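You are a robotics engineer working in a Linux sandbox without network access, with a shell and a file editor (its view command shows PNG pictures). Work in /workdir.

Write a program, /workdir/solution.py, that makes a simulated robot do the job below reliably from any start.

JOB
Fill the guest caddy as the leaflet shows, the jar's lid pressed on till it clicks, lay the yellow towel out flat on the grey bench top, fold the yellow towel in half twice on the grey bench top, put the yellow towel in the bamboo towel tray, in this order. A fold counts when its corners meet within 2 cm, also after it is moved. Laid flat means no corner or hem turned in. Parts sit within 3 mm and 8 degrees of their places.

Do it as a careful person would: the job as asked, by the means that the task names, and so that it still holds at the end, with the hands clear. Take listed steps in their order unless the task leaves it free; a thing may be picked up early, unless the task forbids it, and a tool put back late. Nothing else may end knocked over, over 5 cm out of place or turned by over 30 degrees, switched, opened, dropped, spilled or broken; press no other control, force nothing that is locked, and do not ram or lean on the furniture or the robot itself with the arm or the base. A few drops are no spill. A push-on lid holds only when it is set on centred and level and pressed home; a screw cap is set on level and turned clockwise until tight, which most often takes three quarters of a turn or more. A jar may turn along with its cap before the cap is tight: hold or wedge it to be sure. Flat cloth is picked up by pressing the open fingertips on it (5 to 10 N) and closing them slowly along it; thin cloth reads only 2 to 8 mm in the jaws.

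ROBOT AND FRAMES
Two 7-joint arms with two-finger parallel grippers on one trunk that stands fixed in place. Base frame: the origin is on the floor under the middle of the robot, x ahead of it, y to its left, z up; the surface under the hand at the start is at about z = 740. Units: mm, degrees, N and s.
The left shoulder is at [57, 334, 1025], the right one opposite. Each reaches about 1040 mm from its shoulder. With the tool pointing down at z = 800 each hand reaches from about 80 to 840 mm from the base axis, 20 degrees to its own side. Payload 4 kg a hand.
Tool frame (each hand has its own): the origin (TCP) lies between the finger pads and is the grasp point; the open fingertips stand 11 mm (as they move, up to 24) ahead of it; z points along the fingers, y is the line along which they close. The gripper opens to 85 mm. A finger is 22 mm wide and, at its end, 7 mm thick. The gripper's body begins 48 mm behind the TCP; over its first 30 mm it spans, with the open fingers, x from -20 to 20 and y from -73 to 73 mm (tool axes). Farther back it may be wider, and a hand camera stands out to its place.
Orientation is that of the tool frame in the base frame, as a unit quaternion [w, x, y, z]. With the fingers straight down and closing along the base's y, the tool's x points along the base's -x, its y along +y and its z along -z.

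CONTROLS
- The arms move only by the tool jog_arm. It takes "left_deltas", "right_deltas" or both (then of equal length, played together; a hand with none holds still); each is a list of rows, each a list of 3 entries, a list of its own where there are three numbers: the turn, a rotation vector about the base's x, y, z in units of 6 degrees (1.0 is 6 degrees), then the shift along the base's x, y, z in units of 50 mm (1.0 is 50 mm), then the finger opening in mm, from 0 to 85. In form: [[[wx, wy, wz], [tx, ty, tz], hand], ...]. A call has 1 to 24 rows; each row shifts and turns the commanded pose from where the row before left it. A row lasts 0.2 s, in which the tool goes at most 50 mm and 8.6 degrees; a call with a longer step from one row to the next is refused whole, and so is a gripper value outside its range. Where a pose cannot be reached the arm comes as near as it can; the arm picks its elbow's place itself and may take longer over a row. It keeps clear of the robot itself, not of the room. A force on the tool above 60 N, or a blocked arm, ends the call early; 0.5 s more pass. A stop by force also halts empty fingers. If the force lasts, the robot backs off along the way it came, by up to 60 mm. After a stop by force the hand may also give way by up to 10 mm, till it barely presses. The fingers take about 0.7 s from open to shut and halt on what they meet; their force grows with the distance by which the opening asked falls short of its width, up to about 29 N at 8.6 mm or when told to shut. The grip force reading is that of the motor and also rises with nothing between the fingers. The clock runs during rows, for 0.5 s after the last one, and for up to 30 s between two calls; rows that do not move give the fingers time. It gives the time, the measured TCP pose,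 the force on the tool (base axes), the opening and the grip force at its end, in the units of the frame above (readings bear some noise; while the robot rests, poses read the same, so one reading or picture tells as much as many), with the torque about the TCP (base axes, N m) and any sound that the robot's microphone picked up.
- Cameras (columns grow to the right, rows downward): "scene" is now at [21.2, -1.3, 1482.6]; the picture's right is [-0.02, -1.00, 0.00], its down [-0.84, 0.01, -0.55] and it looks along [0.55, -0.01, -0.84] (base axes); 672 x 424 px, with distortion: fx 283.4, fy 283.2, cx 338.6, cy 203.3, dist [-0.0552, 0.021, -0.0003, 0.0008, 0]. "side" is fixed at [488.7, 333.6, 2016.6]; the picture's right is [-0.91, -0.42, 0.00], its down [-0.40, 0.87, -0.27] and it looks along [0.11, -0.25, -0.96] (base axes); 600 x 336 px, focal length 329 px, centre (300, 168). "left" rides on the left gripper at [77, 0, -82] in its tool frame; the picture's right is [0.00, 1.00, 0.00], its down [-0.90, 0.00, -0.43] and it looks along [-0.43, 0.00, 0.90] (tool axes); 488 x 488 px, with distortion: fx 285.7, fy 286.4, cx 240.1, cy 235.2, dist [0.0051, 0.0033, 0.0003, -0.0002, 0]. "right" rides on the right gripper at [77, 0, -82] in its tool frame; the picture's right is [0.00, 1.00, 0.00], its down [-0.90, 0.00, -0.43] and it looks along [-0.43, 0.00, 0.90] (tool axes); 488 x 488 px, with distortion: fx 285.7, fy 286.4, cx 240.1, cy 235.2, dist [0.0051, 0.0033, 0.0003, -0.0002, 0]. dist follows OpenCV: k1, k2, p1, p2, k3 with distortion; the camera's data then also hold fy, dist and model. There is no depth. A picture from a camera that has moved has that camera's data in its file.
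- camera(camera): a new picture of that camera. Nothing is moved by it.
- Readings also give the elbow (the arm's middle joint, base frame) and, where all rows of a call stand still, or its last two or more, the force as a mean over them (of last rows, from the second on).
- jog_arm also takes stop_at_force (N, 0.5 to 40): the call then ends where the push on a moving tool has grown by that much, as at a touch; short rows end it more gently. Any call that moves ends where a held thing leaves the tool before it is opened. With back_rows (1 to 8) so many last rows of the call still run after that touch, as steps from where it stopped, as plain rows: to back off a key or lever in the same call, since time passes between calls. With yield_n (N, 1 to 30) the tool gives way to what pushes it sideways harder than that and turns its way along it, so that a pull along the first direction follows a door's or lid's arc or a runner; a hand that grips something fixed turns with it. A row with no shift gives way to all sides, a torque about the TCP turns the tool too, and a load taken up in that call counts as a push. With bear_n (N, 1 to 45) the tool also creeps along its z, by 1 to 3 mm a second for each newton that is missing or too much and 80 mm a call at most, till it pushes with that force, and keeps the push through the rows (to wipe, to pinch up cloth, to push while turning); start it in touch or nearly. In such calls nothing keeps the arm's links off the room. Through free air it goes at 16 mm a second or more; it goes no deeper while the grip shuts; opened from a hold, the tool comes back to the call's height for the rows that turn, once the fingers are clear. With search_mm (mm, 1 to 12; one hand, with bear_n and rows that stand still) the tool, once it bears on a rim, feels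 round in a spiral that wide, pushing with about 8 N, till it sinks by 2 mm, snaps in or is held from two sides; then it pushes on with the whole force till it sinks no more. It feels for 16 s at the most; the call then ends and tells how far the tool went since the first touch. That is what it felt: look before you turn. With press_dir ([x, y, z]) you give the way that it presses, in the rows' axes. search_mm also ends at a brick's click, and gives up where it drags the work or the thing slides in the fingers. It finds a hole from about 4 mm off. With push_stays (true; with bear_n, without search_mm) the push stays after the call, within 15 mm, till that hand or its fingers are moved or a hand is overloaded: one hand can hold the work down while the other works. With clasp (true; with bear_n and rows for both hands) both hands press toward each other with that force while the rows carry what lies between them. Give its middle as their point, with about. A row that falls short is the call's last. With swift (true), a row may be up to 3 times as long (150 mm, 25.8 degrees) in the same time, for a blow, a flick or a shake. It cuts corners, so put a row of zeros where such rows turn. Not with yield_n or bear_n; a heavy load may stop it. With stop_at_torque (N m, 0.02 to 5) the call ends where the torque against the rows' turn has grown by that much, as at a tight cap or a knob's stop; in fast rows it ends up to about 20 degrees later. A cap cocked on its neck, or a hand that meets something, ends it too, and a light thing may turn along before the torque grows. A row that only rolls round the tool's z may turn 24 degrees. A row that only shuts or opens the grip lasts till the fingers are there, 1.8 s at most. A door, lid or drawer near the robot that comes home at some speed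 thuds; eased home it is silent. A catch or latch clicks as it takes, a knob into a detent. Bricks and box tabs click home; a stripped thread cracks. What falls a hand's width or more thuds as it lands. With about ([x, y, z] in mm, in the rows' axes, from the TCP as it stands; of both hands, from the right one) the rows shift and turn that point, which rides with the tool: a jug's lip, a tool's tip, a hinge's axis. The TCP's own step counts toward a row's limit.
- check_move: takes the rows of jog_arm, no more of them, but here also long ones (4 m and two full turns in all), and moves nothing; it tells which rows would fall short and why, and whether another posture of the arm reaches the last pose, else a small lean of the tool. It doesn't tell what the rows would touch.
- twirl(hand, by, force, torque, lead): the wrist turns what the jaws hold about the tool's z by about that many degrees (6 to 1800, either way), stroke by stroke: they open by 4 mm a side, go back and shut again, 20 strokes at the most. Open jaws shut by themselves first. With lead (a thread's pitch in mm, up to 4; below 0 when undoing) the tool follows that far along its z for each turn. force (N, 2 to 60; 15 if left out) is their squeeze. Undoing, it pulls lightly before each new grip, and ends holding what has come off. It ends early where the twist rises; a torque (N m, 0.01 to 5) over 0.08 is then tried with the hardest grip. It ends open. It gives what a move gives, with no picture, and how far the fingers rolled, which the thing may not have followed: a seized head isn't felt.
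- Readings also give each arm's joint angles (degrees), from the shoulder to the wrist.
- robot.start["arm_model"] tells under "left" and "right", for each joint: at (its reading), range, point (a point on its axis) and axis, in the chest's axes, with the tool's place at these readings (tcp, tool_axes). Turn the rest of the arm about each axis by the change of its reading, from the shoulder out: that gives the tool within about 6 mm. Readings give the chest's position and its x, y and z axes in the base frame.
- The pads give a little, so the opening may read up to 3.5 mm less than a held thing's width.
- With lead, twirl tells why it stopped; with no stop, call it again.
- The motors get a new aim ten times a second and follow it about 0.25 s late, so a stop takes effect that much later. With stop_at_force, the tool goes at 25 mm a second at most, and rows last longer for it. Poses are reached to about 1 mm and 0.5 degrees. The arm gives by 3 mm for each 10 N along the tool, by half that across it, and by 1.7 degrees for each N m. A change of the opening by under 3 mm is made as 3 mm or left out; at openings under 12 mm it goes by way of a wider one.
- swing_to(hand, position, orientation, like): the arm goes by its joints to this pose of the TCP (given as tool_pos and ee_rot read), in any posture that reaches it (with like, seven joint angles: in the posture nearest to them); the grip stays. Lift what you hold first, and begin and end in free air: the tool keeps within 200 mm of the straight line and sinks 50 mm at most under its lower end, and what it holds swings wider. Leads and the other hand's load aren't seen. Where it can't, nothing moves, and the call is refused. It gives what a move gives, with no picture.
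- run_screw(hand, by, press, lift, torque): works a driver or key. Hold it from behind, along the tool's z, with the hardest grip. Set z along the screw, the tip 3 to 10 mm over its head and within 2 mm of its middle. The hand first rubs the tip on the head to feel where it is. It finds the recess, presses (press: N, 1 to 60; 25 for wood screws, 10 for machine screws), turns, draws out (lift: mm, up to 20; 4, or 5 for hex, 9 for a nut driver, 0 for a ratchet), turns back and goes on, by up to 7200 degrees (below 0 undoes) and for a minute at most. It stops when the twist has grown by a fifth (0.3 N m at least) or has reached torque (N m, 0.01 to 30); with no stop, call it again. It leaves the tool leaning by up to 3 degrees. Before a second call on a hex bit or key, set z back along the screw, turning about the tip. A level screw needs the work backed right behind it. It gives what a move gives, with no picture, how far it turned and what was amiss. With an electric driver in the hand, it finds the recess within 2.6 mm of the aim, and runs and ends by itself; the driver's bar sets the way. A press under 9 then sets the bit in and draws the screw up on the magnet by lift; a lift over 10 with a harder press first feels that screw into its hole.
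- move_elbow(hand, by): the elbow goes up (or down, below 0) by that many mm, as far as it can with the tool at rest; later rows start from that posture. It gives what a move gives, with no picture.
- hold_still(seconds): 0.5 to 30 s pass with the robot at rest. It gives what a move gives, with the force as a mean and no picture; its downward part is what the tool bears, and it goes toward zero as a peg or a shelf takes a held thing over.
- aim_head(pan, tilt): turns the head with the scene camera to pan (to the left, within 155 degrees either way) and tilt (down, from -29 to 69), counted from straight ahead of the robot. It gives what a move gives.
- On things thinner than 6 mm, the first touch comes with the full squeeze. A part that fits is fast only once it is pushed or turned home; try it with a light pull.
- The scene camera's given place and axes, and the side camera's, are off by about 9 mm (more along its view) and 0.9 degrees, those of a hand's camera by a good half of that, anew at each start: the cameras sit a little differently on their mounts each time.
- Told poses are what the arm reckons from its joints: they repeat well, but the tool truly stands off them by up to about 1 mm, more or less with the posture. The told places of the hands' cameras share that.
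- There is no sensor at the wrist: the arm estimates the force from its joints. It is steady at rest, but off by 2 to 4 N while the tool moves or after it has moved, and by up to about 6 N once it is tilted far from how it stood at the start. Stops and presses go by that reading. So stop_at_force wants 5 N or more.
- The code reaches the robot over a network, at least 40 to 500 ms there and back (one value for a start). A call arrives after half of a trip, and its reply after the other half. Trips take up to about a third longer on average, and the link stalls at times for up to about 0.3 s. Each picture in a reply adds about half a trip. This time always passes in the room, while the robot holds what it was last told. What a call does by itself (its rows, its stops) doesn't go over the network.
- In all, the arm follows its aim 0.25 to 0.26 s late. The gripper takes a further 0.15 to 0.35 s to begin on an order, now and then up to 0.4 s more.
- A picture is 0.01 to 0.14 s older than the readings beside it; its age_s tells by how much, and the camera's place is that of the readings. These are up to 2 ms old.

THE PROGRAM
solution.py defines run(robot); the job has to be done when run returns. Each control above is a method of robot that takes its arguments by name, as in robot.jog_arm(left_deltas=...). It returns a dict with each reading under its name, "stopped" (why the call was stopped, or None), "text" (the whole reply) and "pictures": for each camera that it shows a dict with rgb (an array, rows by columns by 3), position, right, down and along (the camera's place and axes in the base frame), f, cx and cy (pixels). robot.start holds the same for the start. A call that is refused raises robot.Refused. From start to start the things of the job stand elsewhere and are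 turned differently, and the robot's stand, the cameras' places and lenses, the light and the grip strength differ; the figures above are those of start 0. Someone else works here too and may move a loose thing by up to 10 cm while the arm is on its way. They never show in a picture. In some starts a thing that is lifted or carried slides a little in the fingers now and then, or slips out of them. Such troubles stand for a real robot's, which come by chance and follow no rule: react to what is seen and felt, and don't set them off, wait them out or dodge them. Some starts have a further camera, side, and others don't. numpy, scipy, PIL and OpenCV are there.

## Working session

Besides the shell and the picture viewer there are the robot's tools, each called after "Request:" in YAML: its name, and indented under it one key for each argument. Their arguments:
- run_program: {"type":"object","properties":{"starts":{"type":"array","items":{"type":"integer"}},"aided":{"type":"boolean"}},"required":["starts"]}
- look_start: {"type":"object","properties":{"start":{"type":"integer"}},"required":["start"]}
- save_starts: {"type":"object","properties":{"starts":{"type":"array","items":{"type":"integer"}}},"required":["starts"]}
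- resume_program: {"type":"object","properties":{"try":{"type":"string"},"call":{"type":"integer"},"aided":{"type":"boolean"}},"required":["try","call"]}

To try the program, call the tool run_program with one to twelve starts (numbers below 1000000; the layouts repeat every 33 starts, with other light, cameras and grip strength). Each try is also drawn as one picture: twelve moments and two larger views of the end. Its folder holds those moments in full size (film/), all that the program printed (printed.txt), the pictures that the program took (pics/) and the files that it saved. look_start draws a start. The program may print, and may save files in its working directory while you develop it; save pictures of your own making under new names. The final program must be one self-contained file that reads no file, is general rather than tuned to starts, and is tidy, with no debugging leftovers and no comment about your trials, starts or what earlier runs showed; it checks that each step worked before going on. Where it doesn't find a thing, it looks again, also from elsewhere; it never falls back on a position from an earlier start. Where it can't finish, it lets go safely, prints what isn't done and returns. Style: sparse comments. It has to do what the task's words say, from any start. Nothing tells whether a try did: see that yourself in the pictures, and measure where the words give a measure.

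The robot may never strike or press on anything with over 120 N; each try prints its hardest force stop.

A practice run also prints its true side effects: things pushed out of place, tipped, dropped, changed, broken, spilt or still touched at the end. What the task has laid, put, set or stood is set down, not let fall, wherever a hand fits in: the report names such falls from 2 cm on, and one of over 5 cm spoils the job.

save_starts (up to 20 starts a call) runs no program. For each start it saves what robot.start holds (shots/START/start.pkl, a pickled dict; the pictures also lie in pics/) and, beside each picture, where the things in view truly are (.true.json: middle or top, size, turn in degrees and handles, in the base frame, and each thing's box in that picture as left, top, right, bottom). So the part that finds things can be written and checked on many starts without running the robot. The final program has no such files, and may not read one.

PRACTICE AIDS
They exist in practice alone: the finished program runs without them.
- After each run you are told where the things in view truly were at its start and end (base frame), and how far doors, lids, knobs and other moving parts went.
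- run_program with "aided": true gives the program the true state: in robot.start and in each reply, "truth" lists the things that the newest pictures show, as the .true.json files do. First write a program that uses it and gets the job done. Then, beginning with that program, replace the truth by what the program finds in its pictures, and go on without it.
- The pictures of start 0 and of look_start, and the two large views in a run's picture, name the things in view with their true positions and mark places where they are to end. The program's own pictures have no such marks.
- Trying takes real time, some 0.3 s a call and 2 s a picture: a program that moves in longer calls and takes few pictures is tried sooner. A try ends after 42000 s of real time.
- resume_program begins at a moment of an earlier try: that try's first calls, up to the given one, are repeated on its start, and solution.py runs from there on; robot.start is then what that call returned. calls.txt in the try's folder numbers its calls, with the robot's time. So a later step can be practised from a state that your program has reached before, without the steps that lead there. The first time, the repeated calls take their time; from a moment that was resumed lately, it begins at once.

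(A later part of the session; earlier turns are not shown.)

```bash
cd /workdir; cat dev/p50_towel.py; echo -------; cat dev/x10.py; echo ------; cat dev/dev_common.py
```

```text
# ---------------------------------------------------------------- handling the towel

RIDGE = 31.0
LEANS = {0: 0, 16: 1.6, -16: 1.6, 30: 3, -30: 3}
Spot = namedtuple("Spot", "p height along tilt", defaults=(0.0,))
Pinch = namedtuple("Pinch", "p along thickness opening dip follow", defaults=(3.0, 52.0, 0.0, 1.0))


def hem_pinch(corner, along, across, **manner):
    """A pinch that closes along a hem, with its outer finger on the corner."""
    return Pinch(corner + RIDGE * along + 11 * across, heading(along), **manner)


class Hold:
    """A pinch, with the side that the hand faces and its lean about the closing line."""

    def __init__(self, hand, pinch, twist, lean):
        self.hand, self.pinch, self.twist, self.lean = hand, pinch, twist, lean
        self.down = self.pose(Spot(pinch.p, pinch.thickness + 2, pinch.along), level=True)
        if pinch.dip:
            tilt = turn(toward(pinch.along + 90), -np.degrees(pinch.dip / (pinch.opening + 7)))
            self.down = Pose(self.down.apply([0, 0, 24]) - 24 * tilt @ self.down.R[:, 2] - pinch.dip / 2 * Z, tilt @ self.down.R)

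    def pose(self, spot, level=False):
        """The tool's pose with the pinched cloth at a spot."""
        R = turn(toward(spot.along + 90), -spot.tilt) @ facing(spot.along + self.twist, self.lean)
        tips = vec(spot.p, self.hand.rig.bench.z + spot.height)
        pose = self.hand.eased(Pose(tips - 24 * R[:, 2], R), R[:, 1] if level else None)
        return pose.shifted(Z * 11 * np.abs(pose.R[2, :2]).sum())

    @property
    def place(self):
        return self.hand.pose.apply([0, 0, 24])[:2]


class TowelWork:
    def __init__(self, rig, lane):
        self.rig, self.bench, self.lane = rig, rig.bench, lane
        self.holds = {}

    def at(self, x, y):
        return vec(self.bench.front + x, self.bench.middle + y)

    def park(self, hand):
        place = vec(self.bench.front + 170, self.bench.middle + hand.side * 360, self.bench.z + 280)
        hand.travel(hand.eased(Pose(place, facing(hand.side * 80))))

    def survey(self, hand, centre, yaw, height=430):
        eye = vec(centre, self.bench.z + height) - 15 * toward(yaw)
        hand.travel(hand.eased(Pose(eye, facing(yaw, -8))))
        view = hand.look()
        outline = Outline([view], self.bench, self.bench.z + 3)
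        note(view, outline)
        return outline

    def plan(self, pinches, path):
        """Holds for the pinches that let the hands follow the path, which gives the spots for a hold."""
        @functools.cache
        def option(hand, twist, lean):
            if hand not in pinches:
                hold, q = self.holds[hand], hand.joints
                poses = [hand.pose, hand.pose, *map(hold.pose, path(hold))]
                strain = min(hand.strain(hand.chain.follow(q, poses)), 9)
            else:
                hold = Hold(hand, pinches[hand], twist, lean)
                poses = [hold.down.shifted(80 * Z), hold.down, *map(hold.pose, path(hold))]
                strain, q, _ = hand.route(poses[0], poses[1:], heed=len(pinches) == 1)
            return strain, hold, poses, strain < 10 and [hand.chain.body(q) for q in hand.chain.stations(q, poses)]

        hands = [hand for hand in self.rig.hands[::-1] if hand in pinches or hand in self.holds]
        choices = itertools.product(*[[((twist, lean), LEANS[lean]) for twist in (90, -90) for lean in LEANS]
                                      if hand in pinches else [((0, 0), 0)] for hand in hands])
        best, chosen = np.inf, None
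        for choice in sorted(choices, key=lambda choice: sum(cost for _, cost in choice)):
            cost = sum(cost for _, cost in choice)
            if cost >= best:
                break
            options = [option(hand, *manner) for hand, (manner, _) in zip(hands, choice)]
            if all(bodies for *_, bodies in options):
                gap = min(map(apart, options[0][3], options[1][3])) if len(hands) == 2 else np.inf
                cost += sum(strain for strain, *_ in options) + max(0, 30 - gap) / 5
                if gap > 12 and cost < best:
                    best, chosen = cost, [(hold, poses) for _, hold, poses, _ in options if hold.hand in pinches]
        if chosen is None:
            raise Trouble("the towel cannot be taken there")
        print('   plan', round(best, 1), [(h.hand.name, int(h.twist), h.lean) for h, _ in chosen])
        return chosen

    def reach(self, pinches, path):
        chosen = self.plan(pinches, path)
        for hold, poses in chosen:
            hold.hand.travel(poses[0], poses[1:], grip=hold.pinch.opening)
            self.holds[hold.hand] = hold
        self.rig.move({hold.hand: [hold.down] for hold, _ in chosen}, step=25)

    def drag(self, strokes, thickness=3.0, force=5):
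        """Presses shut fingers on the cloth and slides it from one point to another."""
        def path(hold):
            return [Spot(p, thickness + 2, hold.pinch.along) for p in np.linspace(*strokes[hold.hand], 4)[1:]]

        self.reach({hand: Pinch(a, heading(b - a), thickness, 0) for hand, (a, b) in strokes.items()}, path)
        self.carry(path, step=10, bear_n=force, press_dir=[0, 0, -1])
        self.withdraw(*strokes)

    def withdraw(self, *hands):
        self.rig.move({hand: [hand.pose.shifted(30 * Z), hand.eased(hand.pose.shifted(90 * Z))] for hand in hands})
        for hand in hands:
            self.holds.pop(hand, None)

    def pinch(self, pinches, path, force=8):
        self.reach(pinches, path)
        for attempt in range(3):
            # The hand follows its outer finger in, so that the inner one keeps the rest of the towel in place.
            steps = np.linspace(0, 1, 8)
            self.rig.play({hand: [(hand.pose.shifted(toward(pinch.along) * went * pinch.follow * (pinch.opening / 2 - 4)), pinch.opening * (1 - shut))
                                  for went, shut in zip([0, *steps, 1], [*steps, 1, 1])] for hand, pinch in pinches.items()},
                          bear_n=force, press_dir=[0, 0, -1])
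            pinches = {hand: pinch for hand, pinch in pinches.items() if hand.opening < 2.2}
            if not pinches: return
            for hand, pinch in pinches.items():
                hand.set_grip(10); hand.shift(15*Z); hand.move(self.holds[hand].down.shifted(15*Z),grip=pinch.opening); hand.move(self.holds[hand].down)
        raise Trouble("the pinch caught no cloth")

    def carry(self, path, part=slice(None), step=35, **options):
        self.rig.move({hand: [hold.pose(spot) for spot in path(hold)[part]] for hand, hold in self.holds.items()},
                      step=step, **options)

    def release(self, *hands, opening=30):
        self.rig.play({hand: [(hand.pose, opening)] for hand in hands})
        self.withdraw(*hands)

    def fold(self, pinches, goals, height):
        """Carries a hem over in an arc and brushes its turned-back edge flat."""
        def path(hold):
            pinch = hold.pinch
            start = pinch.p + 24 * toward(pinch.along)[:2]
            run = goals[hold.hand] - start
            return [Spot(start + t * run, height + lift * (norm(run) + 30), pinch.along)
                    for t, lift in ((0.04, 0.12), (0.38, 0.38), (0.58, 0.38), (0.9, 0.1), (1, 0))]

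        self.pinch(pinches, path)
        self.carry(path, slice(3), step=25)
        self.carry(path, slice(3, None), step=20)
        self.rig.picture("scene")
        self.rig.play({hand: [(hand.pose, 24)] for hand in pinches})
        self.rig.picture("scene")
        def brush(stations):
            return lambda hold: [Spot(goals[hold.hand] + ahead * toward(hold.pinch.along)[:2], height + up, hold.pinch.along) for ahead, up in stations]
        self.carry(brush([(0, 40)]))
        for hand in pinches: hand.grip = 0
        self.carry(brush([(-55, 40), (-55, 30), (-52, -3)]), step=20)
        for hand in pinches: self.rig.picture(hand.name)
        self.carry(brush([(-22, -1), (5, 12), (30, 18), (55, 18), (60, 70)]), step=12)
        self.holds.clear()
-------
SHOW_TOWEL=True
def corners(): return np.array(TRUTH['yellow towel']['own_corners'],float)[:,:2]
def fold(w,P,goals,tops):
    rig=w.rig
    def at(st): return lambda hold:[Spot(goals[hold.hand]+a*toward(hold.pinch.along)[:2],tops[hold.hand]+h,hold.pinch.along) for a,h in st]
    def path(hold):
        pinch=hold.pinch; start=pinch.p+22*toward(pinch.along)[:2]; run=at([(-57,0)])(hold)[0].p-start; n=norm(run)+30
        return [Spot(start+t*run,tops[hold.hand]+10+lift*n,pinch.along) for t,lift in ((0.04,0.08),(0.38,0.37),(0.6,0.37),(0.92,0.1),(1,0))]+at([(15,10)])(hold)
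    w.pinch(P,path,10); w.carry(path,slice(3),step=25); w.carry(path,slice(3,5),step=20)
    rig.picture('right')
    rig.play({h:[(h.pose,30)] for h in P})
    w.carry(at([(-52,45)]))
    for h in P: rig.picture(h.name)
    for h in P: h.grip=0
    w.carry(at([(-112,45),(-112,30),(-112,1.5)]),step=20)
    w.carry(at([(-80,1.5),(-58,19),(-42,21),(-18,9),(8,6),(14,60)]),step=9)
    for h in P: rig.picture(h.name)
    w.holds.clear()
@guarded
def run(robot):
    rig=Rig(robot); b=rig.bench=truth_bench(robot); L,R=rig.hands
    w=TowelWork(rig,b.middle-170); mock='V' in os.environ; x,y=X[:2],Y[:2]
    c=np.array([[685,-21],[687,-315],[289,-322],[288,-27.]])
    u=unit(c[1]-c[0]); v=unit(c[3]-c[0])
    fold(w,{L:hem_pinch(c[0],v,u),R:hem_pinch(c[1],v,-u)},{L:c[3]+12*u,R:c[2]-12*u},{L:12,R:12})
    d=corners() if not mock else c[[3,2,2,3]]; print('FOLD1',d[0]-d[3],d[1]-d[2])
    if max(norm(d[0]-d[3]),norm(d[1]-d[2]))>14: return
    l,r=(d[0]+d[3])/2,(d[1]+d[2])/2
    fold(w,{R:Pinch(l-24*y+15*x,-90,6,64,5),L:Pinch(l-24*y+172*x,-90,6,64,5)},{R:r+15*x,L:r+172*x},{R:24,L:34})
    w.park(L)
    if not mock: w.survey(R,vec(400,-240),-60,230); d=corners(); print('FOLD2',(d-d[1]).tolist())
------

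np.set_printoptions(precision=1, suppress=True, linewidth=200, legacy='1.25')
import os, pickle, builtins, traceback
_LOG = open('log.txt', 'w', buffering=1) if 'runs' in os.getcwd() else None
def print(*a, **k): builtins.print(*a, **k, file=_LOG)
START = int(os.environ.get('N') or (os.getcwd().split('start')[-1].split('_')[0] if 'start' in os.getcwd() else 0))
def resumed(robot):
    if 'arm_model' not in robot.start:
        first = pickle.load(open(f'/workdir/shots/{START % 33}/start.pkl', 'rb'))
        robot.start = {**first, **robot.start, 'resumed': True}
    import glob, json
    for f in glob.glob(f'/workdir/shots/{START % 33}/pics/*.true.json'):
        for t in json.load(open(f))['things']: TRUTH[t['name']] = t
def guarded(f):
    def run(robot):
        resumed(robot)
        try: f(robot)
        except Exception:
            print(traceback.format_exc()); builtins.print(traceback.format_exc()[-200:])
    return run
_call = Rig.call
TRUTH = {}
import time as _time
_T0 = _time.time(); print('wall clock', _T0)
def _predict(h, rows):
    p, q, big = h.pose, h.joints, 0
    for w, t, g in rows:
        p = Pose(p.p + 50 * np.array(t), turn(w, 6) @ p.R)
        n = h.chain.settle(q, p, 6)[0]; big = max(big, np.abs(n - q).max()); q = n
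    return q, big
def _logged(self, control, **a):
    pred = {h: _predict(h, a[h.name + '_deltas']) for h in self.hands if h.name + '_deltas' in a}
    r = _call(self, control, **a)
    for h, (q, big) in pred.items():
        if not r['stopped'] and np.abs(q - h.joints).max() > 6: print('   ELBOW?', h.name, 'predicted', q.round(), 'step', round(big, 1))
    self.n = getattr(self, 'n', 0) + 1
    for t in r.get('truth', []): TRUTH[t['name']] = t
    if control == 'camera':
        t = TRUTH.get('yellow towel')
        print(f'#{self.n} camera', a['camera'], (str(t['own_corners']).replace('.0',''), t['lies_open'], t['top_z']) if t and SHOW_TOWEL else '')
    else:
        hs = [h for h in self.hands if h.name + '_deltas' in a or a.get('hand') == h.name] or self.hands
        o = {k: v for k, v in a.items() if k not in ('left_deltas', 'right_deltas', 'position', 'orientation', 'like', 'hand')}
        extra = {k: v for k, v in r.items() if not k.startswith(('left_', 'right_', 'chest', 'head', 'truth', 'pictures', 'text', 'time_s', 'stopped')) and 'joints allow' not in k}
        print(f'#{self.n} {control[:5]} t={r["time_s"]} w={_time.time()-_T0:.0f}', o or '', *[f'{h.name[0]} {h.pose.p} j{np.round(h.joints).astype(int)} F{h.force} o{h.opening}' for h in hs], (r['stopped'] or '')[:110], extra or '')
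    return r
Rig.call = _logged
SHOW_TOWEL = False
def truth_bench(robot):
    for t in robot.start.get('truth', []): TRUTH[t['name']] = t
    b = TRUTH['grey bench top']['top']
    return Bench(b[0] - 390, b[1] + 570, 740.0)
def note(view, o):
    print('   outline area %.0f' % o.area, 'blind %.2f' % o.blind.mean(), *['%s a%d s%d/%d' % (c.p.round(), c.angle, norm(c.sides[0]), norm(c.sides[1])) for c in o.corners])

NAMES={'green bottle':'green shampoo bottle','yellow bottle':'yellow conditioner bottle','blue bottle':'blue shower gel bottle','pink bottle':'pink body milk bottle','jar':'cotton pad jar','tumbler':'white tumbler','soap dish':'guest soap dish','soap':'lavender soap bar','lid':'wooden jar lid','caddy':'walnut guest caddy','towel tray':'bamboo towel tray'}
def report(what, *a):
    a=list(a)
    if a and isinstance(a[0],Shape):
        sh,s=a[:2]; t=TRUTH.get(NAMES[sh.name],{}); c=s.pose.apply(sh.size*Z/2)
        a[:2]=[sh.name,c,'yaw %.1f'%s.pose.yaw if sh.period else '','q %.2f %.2f %.2f'%tuple(s[1:]),'err',c-vec(t.get('centre',t.get('top',[0,0,0]))),'tilt',t.get('tilt'),'|']
    print('  >',what,*a)
```

```bash
cd /workdir; cat dev/p20_vision.py dev/p25_bench.py dev/p30_parts.py
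```

```text
# ---------------------------------------------------------------- pictures

def block(x, y, z):
    return np.array(list(itertools.product(x, y, z)), float)


def gripper_blocks(opening, knuckle_width=20):
    """Corners of convex parts that enclose the gripper, in the tool frame."""
    half, tip = opening / 2, tip_ahead(opening)
    parts = [block((-21, 21), (-45, 45), (-80, -46)), block((-38, 38), (-45, 45), (-150, -80))]
    for s in (-1, 1):
        knuckle = block((-knuckle_width, knuckle_width), (s * half, s * (half + 27)), (tip - 52, tip - 40))
        parts.append(np.vstack([block((-11, 11), (s * half, s * (half + 8)), (tip,)),
                                block((-11, 11), (s * half, s * (half + 14)), (tip - 40,))]))
        parts.append(np.vstack([knuckle, block((-20, 20), (s * 10, s * (62 + half / 4)), (-80,))]))
    return parts


class View:
    """A picture and the geometry of its camera."""

    def __init__(self, picture, hand=None):
        self.rgb = picture["rgb"].astype(np.float32)
        self.told = Pose(vec(picture["position"]),
                         orthonormal(np.array([picture["right"], picture["down"], picture["along"]]).T))
        self.focal = vec(picture["f"], picture.get("fy", picture["f"]))
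        self.centre = vec(picture["cx"], picture["cy"])
        self.dist = vec(picture.get("dist", np.zeros(5)))
        self.hand = hand
        self.free = np.ones(self.rgb.shape[:2], np.uint8)
        if hand:
            self.tool = hand.pose
            for part in gripper_blocks(hand.opening):
                self.hide(self.tool.apply(part), 14)

    def camera(self, mount=None):
        if self.hand is None:
            return self.told
        mount = self.hand.mount if mount is None else mount
        return self.told @ Pose(mount[:3], turn(mount[3:], 1))

    def project(self, points, mount=None):
        eye = self.camera(mount)
        local = (np.asarray(points, float) - eye.p) @ eye.R
        x, y = np.moveaxis(np.clip(local[..., :2] / np.maximum(local[..., 2:], 5), -2.5, 2.5), -1, 0)
        k1, k2, p1, p2, _ = self.dist
        r = x * x + y * y
        gain = 1 + k1 * r + k2 * r * r
        bent = [x * gain + 2 * p1 * x * y + p2 * (r + 2 * x * x), y * gain + p1 * (r + 2 * y * y) + 2 * p2 * x * y]
        return np.stack(bent, -1) * self.focal + self.centre

    def locate(self, pixels, z):
        """Where the rays through the pixels meet a level plane."""
        eye = self.camera()
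        flat = cv2.undistortPoints((np.reshape(pixels, (-1, 1, 2)) - self.centre) / self.focal, np.eye(3), self.dist)
        rays = np.c_[flat[:, 0], np.ones(len(flat))] @ eye.R.T
        return eye.p + rays * ((z - eye.p[2]) / np.minimum(rays[:, 2:], -1e-3))

    def hide(self, points, margin=2):
        hull = cv2.convexHull(self.project(points).round().astype(np.int32))
        cv2.fillPoly(self.free, [hull], 0)
        cv2.polylines(self.free, [hull], True, 0, margin)

    def read(self, image, pixels, how=cv2.INTER_LINEAR):
        pixels = np.asarray(pixels, np.float32)
        return cv2.remap(image, pixels.reshape(len(pixels), -1, 2), None, how).reshape(pixels.shape[:-1] + image.shape[2:])

    def shows(self, pixels):
        inside = ((pixels > 3) & (pixels < np.array(self.free.shape[::-1]) - 4)).all(-1)
        return inside & (self.read(self.free, pixels, cv2.INTER_NEAREST) > 0)

    def grey(self, bench):
        """The colour in which this picture shows the bench top."""
        grid = Grid(bench.front + 30, bench.front + 580, bench.right + 30, bench.left - 30, 10)
        pixels = self.project(grid.points(bench.z))
        colours = self.read(self.rgb, pixels)[self.shows(pixels)]
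        dull = colours[(np.ptp(colours, axis=1) < 0.25 * colours.max(1)) & (colours.max(1) > 50)]
        return np.median(dull if len(dull) > 20 else self.rgb.reshape(-1, 3), axis=0) + 1

    def chroma(self):
        """Hue and saturation as a point in the plane, with the bench's grey at its origin."""
        hue, saturation, _ = cv2.split(cv2.cvtColor(cv2.blur(self.rgb, (3, 3)) / self.hand.grey, cv2.COLOR_RGB2HSV))
        return np.dstack(cv2.polarToCart(saturation, hue, angleInDegrees=True))

    def edge_distances(self):
        """For each of 8 directions, how many pixels away the nearest edge runs that way."""
        smooth = cv2.GaussianBlur(self.rgb, (0, 0), 0.8)
        dx, dy = cv2.Sobel(smooth, -1, 1, 0), cv2.Sobel(smooth, -1, 0, 1)
        channel = (dx ** 2 + dy ** 2).argmax(2)[..., None]
        dx, dy = (np.take_along_axis(d, channel, 2)[..., 0] for d in (dx, dy))
        edges = cv2.Canny(dx.astype(np.int16), dy.astype(np.int16), 12, 24, L2gradient=True) > 0
        direction = np.degrees(np.arctan2(dy, dx)) + 90
        return np.array([cv2.distanceTransform((~edges | (np.abs(wrap(direction - 22.5 * i, 180)) > 24)).astype(np.uint8),
                                               cv2.DIST_L2, 3) for i in range(8)])

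    def edge_match(self, pixels, tangents, slack):
        """How well edges run through the pixels, give or take slack times the tangents' length."""
        direction = np.round(np.arctan2(tangents[..., 1], tangents[..., 0]) * 8 / np.pi).astype(int) % 8
        column, row = np.moveaxis(np.clip(pixels + 0.5, 0, np.array(self.free.shape[::-1]) - 1).astype(int), -1, 0)
        tolerance = 1 + 0.7 * slack * np.median(np.linalg.norm(tangents[0], axis=-1))
        return 1 / (1 + (self.edge_distances[direction, row, column] / tolerance) ** 2)

    def trace(self, pose, contour, mount=None):
        """A contour's pixels and normals, and which of them are in sight."""
        pixels = self.project(pose.apply(contour[:, :3]), mount)
        normals = (self.project(pose.apply(contour[:, :3] + contour[:, 3:]), mount) - pixels) @ [[0, -1], [1, 0]]
        return pixels, normals / (np.linalg.norm(normals, axis=1, keepdims=True) + 1e-9), self.shows(pixels[None])[0]

    def nearest_edges(self, pixels, normals, reach):
        """The strongest edge within reach along each normal, and whether there is one."""
        steps = np.arange(-reach - 0.75, reach + 0.76, 0.25)
        probes = pixels[:, None] + steps[:, None] * normals[:, None]
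        profile = sum(self.read(self.rgb, probes + side * normals[:, None, ::-1] * [1, -1], cv2.INTER_CUBIC) for side in (-1, 0, 1))
        slope = np.linalg.norm(profile[:, 4:] - profile[:, :-4], axis=2) / 3
        before, here, after = slope[:, :-2], slope[:, 1:-1], slope[:, 2:]
        peaks = here * ((here >= before) & (here >= after)) / (1 + (steps[3:-3] / reach) ** 2)
        at = np.arange(len(pixels)), peaks.argmax(1)
        between = 0.125 * (before[at] - after[at]) / np.minimum(before[at] - 2 * here[at] + after[at], -1e-6)
        return pixels + normals * (steps[3:-3][at[1]] + between)[:, None], peaks[at] > 3

    def plan(self, grid, z):
        """The picture laid out on a level plane, and where it is valid."""
        pixels = self.project(grid.points(z))
        return self.read(self.rgb, pixels), self.shows(pixels)


class Grid:
    """Cells of a plan view; rows run along x and columns along y."""

    def __init__(self, x0, x1, y0, y1, cell):
        self.origin, self.cell = vec(x0, y0), cell
        self.shape = int((x1 - x0) / cell) + 1, int((y1 - y0) / cell) + 1

    def place(self, cells):
        return self.origin + np.asarray(cells, float) * self.cell

    def points(self, z):
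        return np.dstack([self.place(np.dstack(np.indices(self.shape))), np.full(self.shape, z)])


def find_bench(views, z=740.0):
    """The bench, from the shadow lines at the foot of its side walls and the drop at its front edge."""
    grid = Grid(30, 900, -900, 900, 3)
    depth, width = 160, int(BENCH_WIDTH / 3)
    sides = fronts = 0
    for view in views:
        slack = 6 if view.hand else 45
        rgb, valid = view.plan(grid, z)
        light = cv2.GaussianBlur(np.log(rgb.mean(2) + 10), (0, 0), 1.2)
        valid = cv2.erode(valid.astype(np.uint8), np.ones((15, 15)))
        lines = np.cumsum(valid * np.clip(np.minimum(np.roll(light, 7, 1), np.roll(light, -7, 1)) - light, 0, 0.2), 0)
        drops = np.cumsum(valid * np.clip(np.roll(light, -2, 0) - np.roll(light, 2, 0), -0.4, 0.4), 1)
        lines = gaussian_filter1d(maximum_filter1d(lines[depth:] - lines[:-depth], slack // 3 + 1, 1), slack / 6 + 1, 1)
        sides += lines[:, width:] + lines[:, :-width]
        fronts += gaussian_filter1d((drops[:, width:] - drops[:, :-width])[:-depth], slack / 12 + 0.5, 0)
    column = (3 * sides + fronts).max(0).argmax()
    front, right = grid.place([fronts[:, column].argmax(), column])
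    return Bench(front, right + BENCH_WIDTH, z)


# ---------------------------------------------------------------- seeing rigid things

def ring(radius, z, x=0.0, y=0.0, count=48):
    angles = (np.arange(count) + 0.5) * 2 * np.pi / count
    return np.c_[x + radius * np.cos(angles), y + radius * np.sin(angles), np.full(count, z)]


def frame(half_x, half_y, corner, z, y=0.0):
    loop = ring(corner, z, count=24)
    return loop + np.sign(loop) * [half_x - corner, half_y - corner, 0] + [0, y, 0]


def lathe(*profile):
    return np.vstack([ring(radius, z) for radius, z in profile])


def cushion(half_x, half_y, height, edge):
    return np.vstack([frame(half_x - inset, half_y - inset, edge - inset + 0.01, z)
                      for a in np.radians([0, 22, 45, 68, 90]) for inset in [edge * (1 - np.cos(a))]
                      for z in (edge * (1 - np.sin(a)), height - edge * (1 - np.sin(a)))])


def walk(loop, spacing):
    """Evenly spread points on a closed line, each with its tangent."""
    legs = np.roll(loop, -1, 0) - loop
    lengths = np.linalg.norm(legs, axis=1) + 1e-9
    ends = np.cumsum(lengths)
    marks = np.arange(spacing / 2, ends[-1], spacing)
    leg = np.searchsorted(ends, marks)
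    tangents = legs[leg] / lengths[leg, None]
    return np.c_[loop[leg] + tangents * (marks - ends[leg] + lengths[leg])[:, None], tangents]


class Shape:
    """Convex solids (lower ones first), edges on top, and points that show the colour. The origin is under its foot."""

    def __init__(self, name, hue, saturation, solids, loops, paint, period=0, outlined=True):
        self.name, self.solids, self.paint, self.period, self.outlined = name, solids, paint, period, outlined
        self.hue, self.saturation = hue, saturation
        self.points = np.vstack(solids)
        self.size = self.points.max(0)
        self.reach = np.linalg.norm(self.points[:, :2], axis=1).max()
        self.spacing = max(2.5, self.reach / 22)
        self.edges = np.vstack([np.zeros((0, 6)), *[walk(loop, self.spacing) for loop in loops]])

    def contour(self, pose, view):
        """The points and tangents, in the thing's own frame, at which a picture should show edges."""
        found = [self.edges if (view.camera().p - pose.apply(self.size * Z)) @ pose.R[:, 2] > 0 else self.edges[:0]]
        covers = []
        for solid in self.solids[::-1] if self.outlined else ():
            pixels = view.project(pose.apply(solid)).astype(np.float32)
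            hull = cv2.convexHull(pixels, returnPoints=False)[:, 0]
            rim = walk(solid[hull], self.spacing)
            for cover in covers:
                rim = rim[[cv2.pointPolygonTest(cover, tuple(p), True) < -2 for p in view.project(pose.apply(rim[:, :3]))]]
            covers.append(pixels[hull])
            found.append(rim)
        return np.vstack(found)

    def likeness(self, view):
        along, across = np.moveaxis(view.chroma @ turn(Z, self.hue)[:2, :2], -1, 0)
        return np.exp(-((along - self.saturation) / (0.04 + 0.35 * self.saturation)) ** 2
                      - (across / (0.035 + 0.14 * self.saturation)) ** 2).astype(np.float32)

    def distance(self, pose, points):
        """How far points lie from the boxes or cylinders that enclose the solids."""
        local, nearest = pose.inverse().apply(points), np.inf
        for solid in self.solids:
            low, high = solid.min(0), solid.max(0)
            out = np.maximum(low - local, local - high)
            if not self.period:
                out = np.c_[np.linalg.norm(local[:, :2], axis=1) - high[0], out[:, 2]]
            nearest = np.minimum(nearest, np.linalg.norm(np.maximum(out, 0), axis=1) + np.minimum(out.max(1), 0))
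        return nearest


def bottle(colour, hue, saturation):
    return Shape(f"{colour} bottle", hue, saturation, [lathe((14.1, 1), (14.1, 58.5), (9.6, 67)), lathe((9.6, 67), (9.6, 79.7))],
                 [ring(9.6, 79.7)], np.vstack([ring(12.5, 61, count=8), ring(11, 54, count=4)]))


def cup(name, hue, saturation, radius, wall, height):
    return Shape(name, hue, saturation, [lathe((radius, 1), (radius, height))], [ring(radius, height), ring(radius - wall, height)],
                 np.vstack([ring(radius - wall / 2, height, count=10), ring(radius - wall, height - 8, count=6)]))


BOTTLES = [bottle("green", 122, 0.45), bottle("yellow", 46, 0.8), bottle("blue", 210, 0.65), bottle("pink", 349, 0.36)]
JAR = cup("jar", 155, 0.12, 24.1, 3.6, 46.3)
TUMBLER = cup("tumbler", 31, 0.1, 25, 3.3, 78.5)
LID = Shape("lid", 32, 0.4, [lathe((23.9, 6.8), (23.9, 15.3), (22.5, 17))], [], np.vstack([ring(19, 17, count=10), ring(8, 17, count=4)]))
DISH = Shape("soap dish", 155, 0.12, [np.vstack([frame(45.8, 29.8, 7, 2), frame(46, 30, 7, 16.6)])], [frame(42, 26, 2, 17)],
             np.vstack([walk(frame(43, 27, 4, 17), 18)[:, :3]]), 180)
SOAP = Shape("soap", 275, 0.3, [cushion(35.3, 20.4, 24, 6)], [], block((-29, -10, 10, 29), (-14, 0, 14), (23,)), 180)
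PARTS = [*BOTTLES, JAR, TUMBLER, LID, DISH, SOAP]

CADDY = Shape("caddy", 26.5, 0.6, [block((-85, 85), (-100, 100), (0, 14)), block((-85, 85), (-28, 100), (14, 26))],
              [frame(85, 64, 0.1, 26, 36), np.array([[-85, -28, 14], [-85, -100, 14], [85, -100, 14], [85, -28, 14.0]]),
               frame(47, 31, 0.1, 14, -60), ring(24.6, 26, -40, 8), ring(25.6, 26, 40, 8),
               *[ring(radius, 26, x, y) for x in (-60, -20, 20, 60) for radius, y in ((14.6, 70), (4.5, 92.5))]],
              np.vstack([block((-75, -25, 25, 75), (-90, -65, -40), (14,)), block((-77, 0, 77), (-15, 15, 45), (26,)),
                         block((-78, -40, 0, 40, 78), (90,), (26,))]), 360, outlined=False)
BAMBOO = Shape("towel tray", 36, 0.47, [block((-130, 130), (-105, 105), (0, 28))], [frame(130, 105, 3, 28), frame(123, 98, 2, 28)],
               block((-118, -60, 0, 60, 118), (-92, -30, 30, 92), (20,)), 180, outlined=False)

UPRIGHT = np.array([5, 5, 0, 0, 0, 5.0])


class Sighting(namedtuple("Sighting", "pose support colour seen")):
    """A pose, with the shares of its edges that were found, of its colour, and of it that was in sight."""

    @property
    def merit(self):
        return self.support * min(1, self.colour / 0.25) * min(1, self.seen / 0.4)

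    @property
    def good(self):
        return self.merit > 0.52


def solve(residuals, guess, weight):
    """Robust least squares for unknowns that each have a spread of 1 about 0."""
    for _ in range(4):
        error = residuals(guess)
        J = np.column_stack([(residuals(guess + 1e-3 * e) - error) / 1e-3 for e in np.eye(len(guess))])
        trust = weight / (1 + (error / max(0.5, 1.5 * np.median(np.abs(error)))) ** 2)
        guess = guess - np.linalg.solve(J.T * trust @ J + np.eye(len(guess)), J.T @ (trust * error) + guess)
    return guess


def fit(shape, pose, views, spread=UPRIGHT, reaches=(3, 2, 1.5), axes=np.eye(3), mount_spread=()):
    """Draws a pose onto the edges in the pictures; with mount_spread the camera's seat on the hand is fitted too."""
    spread = vec(spread, mount_spread)
    first_mount = views[0].hand.mount

    def state(unknowns):
        change = unknowns * spread
        mount = first_mount + change[6:] if len(mount_spread) else None
        middle = pose.apply(shape.size * Z / 2)
        R = turn(axes @ change[3:6], 1)
        return Pose(middle + axes @ change[:3] + R @ (pose.p - middle), R @ pose.R), mount

    def residuals(unknowns):
        now, mount = state(unknowns)
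        return np.concatenate([((view.project(now.apply(points), mount) - pixels) * normals).sum(1)
                               for view, points, pixels, normals in matches])

    unknowns = np.zeros(len(spread))
    for reach in reaches:
        now, mount = state(unknowns)
        matches, shown, total = [], 0, 0
        for view in views:
            contour = shape.contour(now, view)
            pixels, normals, visible = view.trace(now, contour, mount)
            pixels, found = view.nearest_edges(pixels, normals, reach)
            matches.append((view, *(column[found & visible] for column in (contour[:, :3], pixels, normals))))
            shown, total = shown + visible.sum(), total + len(visible)
        if sum(len(match[1]) for match in matches) < 12:
            return Sighting(pose, 0, 0, 0)
        unknowns = solve(residuals, unknowns, 1.0)
    now, mount = state(unknowns)
    if mount is not None:
        views[0].hand.mount = mount
    colours = np.concatenate([view.read(shape.likeness(view), pixels)[view.shows(pixels)] for view in views
                              for pixels in [view.project(now.apply(shape.paint))[None]]])
    return Sighting(now, (np.abs(residuals(unknowns)) < 0.9).sum() / shown, colours.sum() / max(len(colours), 2), shown / total)


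def search(shape, views, rest, centre=None, radius=np.inf):
    """The best sighting of a thing that lies like the pose rest, but for its place and yaw."""
    bench = views[0].hand.rig.bench
    period = shape.period if abs(rest.R[2, 2]) > 0.9 else 360
    likeness = [shape.likeness(view) for view in views]
    arm = np.linalg.norm(rest.apply(shape.points)[:, :2] - rest.p[:2], axis=1).max()

    def place(candidates, points):
        x, y, yaw = candidates.T[:, :, None].astype(np.float32)
        cos, sin = np.cos(yaw), np.sin(yaw)
        return np.stack([x + cos * points[:, 0] - sin * points[:, 1], y + sin * points[:, 0] + cos * points[:, 1],
                         np.broadcast_to(points[:, 2], (len(x), len(points)))], -1)

    def pose_of(candidate):
        return standing(*candidate[:2], 0, np.degrees(candidate[2])) @ rest

    def score(candidates, contours, step):
        paint = place(candidates, rest.apply(shape.paint))
        sums = np.zeros((4, len(candidates)))
        for view, like, contour in zip(views, likeness, contours):
            pixels = view.project(paint)
            shown = view.shows(pixels)
            sums[:2] += (view.read(like, pixels) * shown).sum(1), shown.sum(1) + 1
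            if len(contour):
                ends = rest.apply(np.vstack([contour[:, :3], contour[:, :3] + contour[:, 3:]]))
                pixels, ahead = np.split(view.project(place(candidates, ends)), 2, axis=1)
                shown = view.shows(pixels)
                sums[2:] += (view.edge_match(pixels, ahead - pixels, step) * shown).sum(1), shown.sum(1) + 0.15 * len(contour)
        return np.sqrt(sums[0] / sums[1]) * (0.2 + sums[2] / np.maximum(sums[3], 1))

    coarse = max(4.0, arm / 9)
    grid = Grid(bench.front, bench.front + 600, bench.right, bench.left, coarse)
    cells = grid.points(rest.apply(shape.paint)[:, 2].mean())
    tinted = sum(view.read(cv2.blur(like, (9, 9)), pixels) * view.shows(pixels)
                 for view, like in zip(views, likeness) for pixels in [view.project(cells)]) > 0.3
    if centre is not None:
        tinted &= np.linalg.norm(cells[..., :2] - centre[:2], axis=2) < radius + arm
    tinted = cv2.dilate(tinted.astype(np.uint8), np.ones((7, 7) if arm < 60 else (1, 1))) > 0
    if centre is not None:
        tinted &= np.linalg.norm(cells[..., :2] - centre[:2], axis=2) < radius + coarse
    yaws = np.arange(0, np.radians(period) + 1e-6, 1.3 * coarse / arm)
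    candidates = np.array([(*cell[:2], yaw) for cell in cells[tinted] for yaw in yaws]).reshape(-1, 3)
    if not len(candidates):
        return Sighting(rest, 0, 0, 0)
    sparse = shape.edges[::len(shape.edges) // 50 + 1] if rest.R[2, 2] > 0.9 else shape.edges[:0]
    scores = np.concatenate([score(candidates[i:i + 5000], [sparse] * len(views), coarse) for i in range(0, len(candidates), 5000)])
    moves = block((-1, 0, 1), (-1, 0, 1), (-1 / arm, 0, 1 / arm) if period else (0,))
    results = []
    for _ in range(6):
        best, step = candidates[scores.argmax()], coarse
        scores[(np.linalg.norm(candidates[:, :2] - best[:2], axis=1) < 2.1 * coarse)
               & (np.abs(wrap(candidates[:, 2] - best[2], np.radians(period or 360))) * arm < 2.8 * coarse)] = -1
        contours = [shape.contour(pose_of(best), view) for view in views]
        while step > 0.6:
            near = score(best + step * moves, contours, step)
            best, step = best + step * moves[near.argmax()], step * 0.7
        results.append((near.max(), best))
    pose = pose_of(max(results, key=lambda result: result[0])[1])
    return fit(shape, pose, views, UPRIGHT * [1, 1, 1, 1, 1, period > 0])
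```

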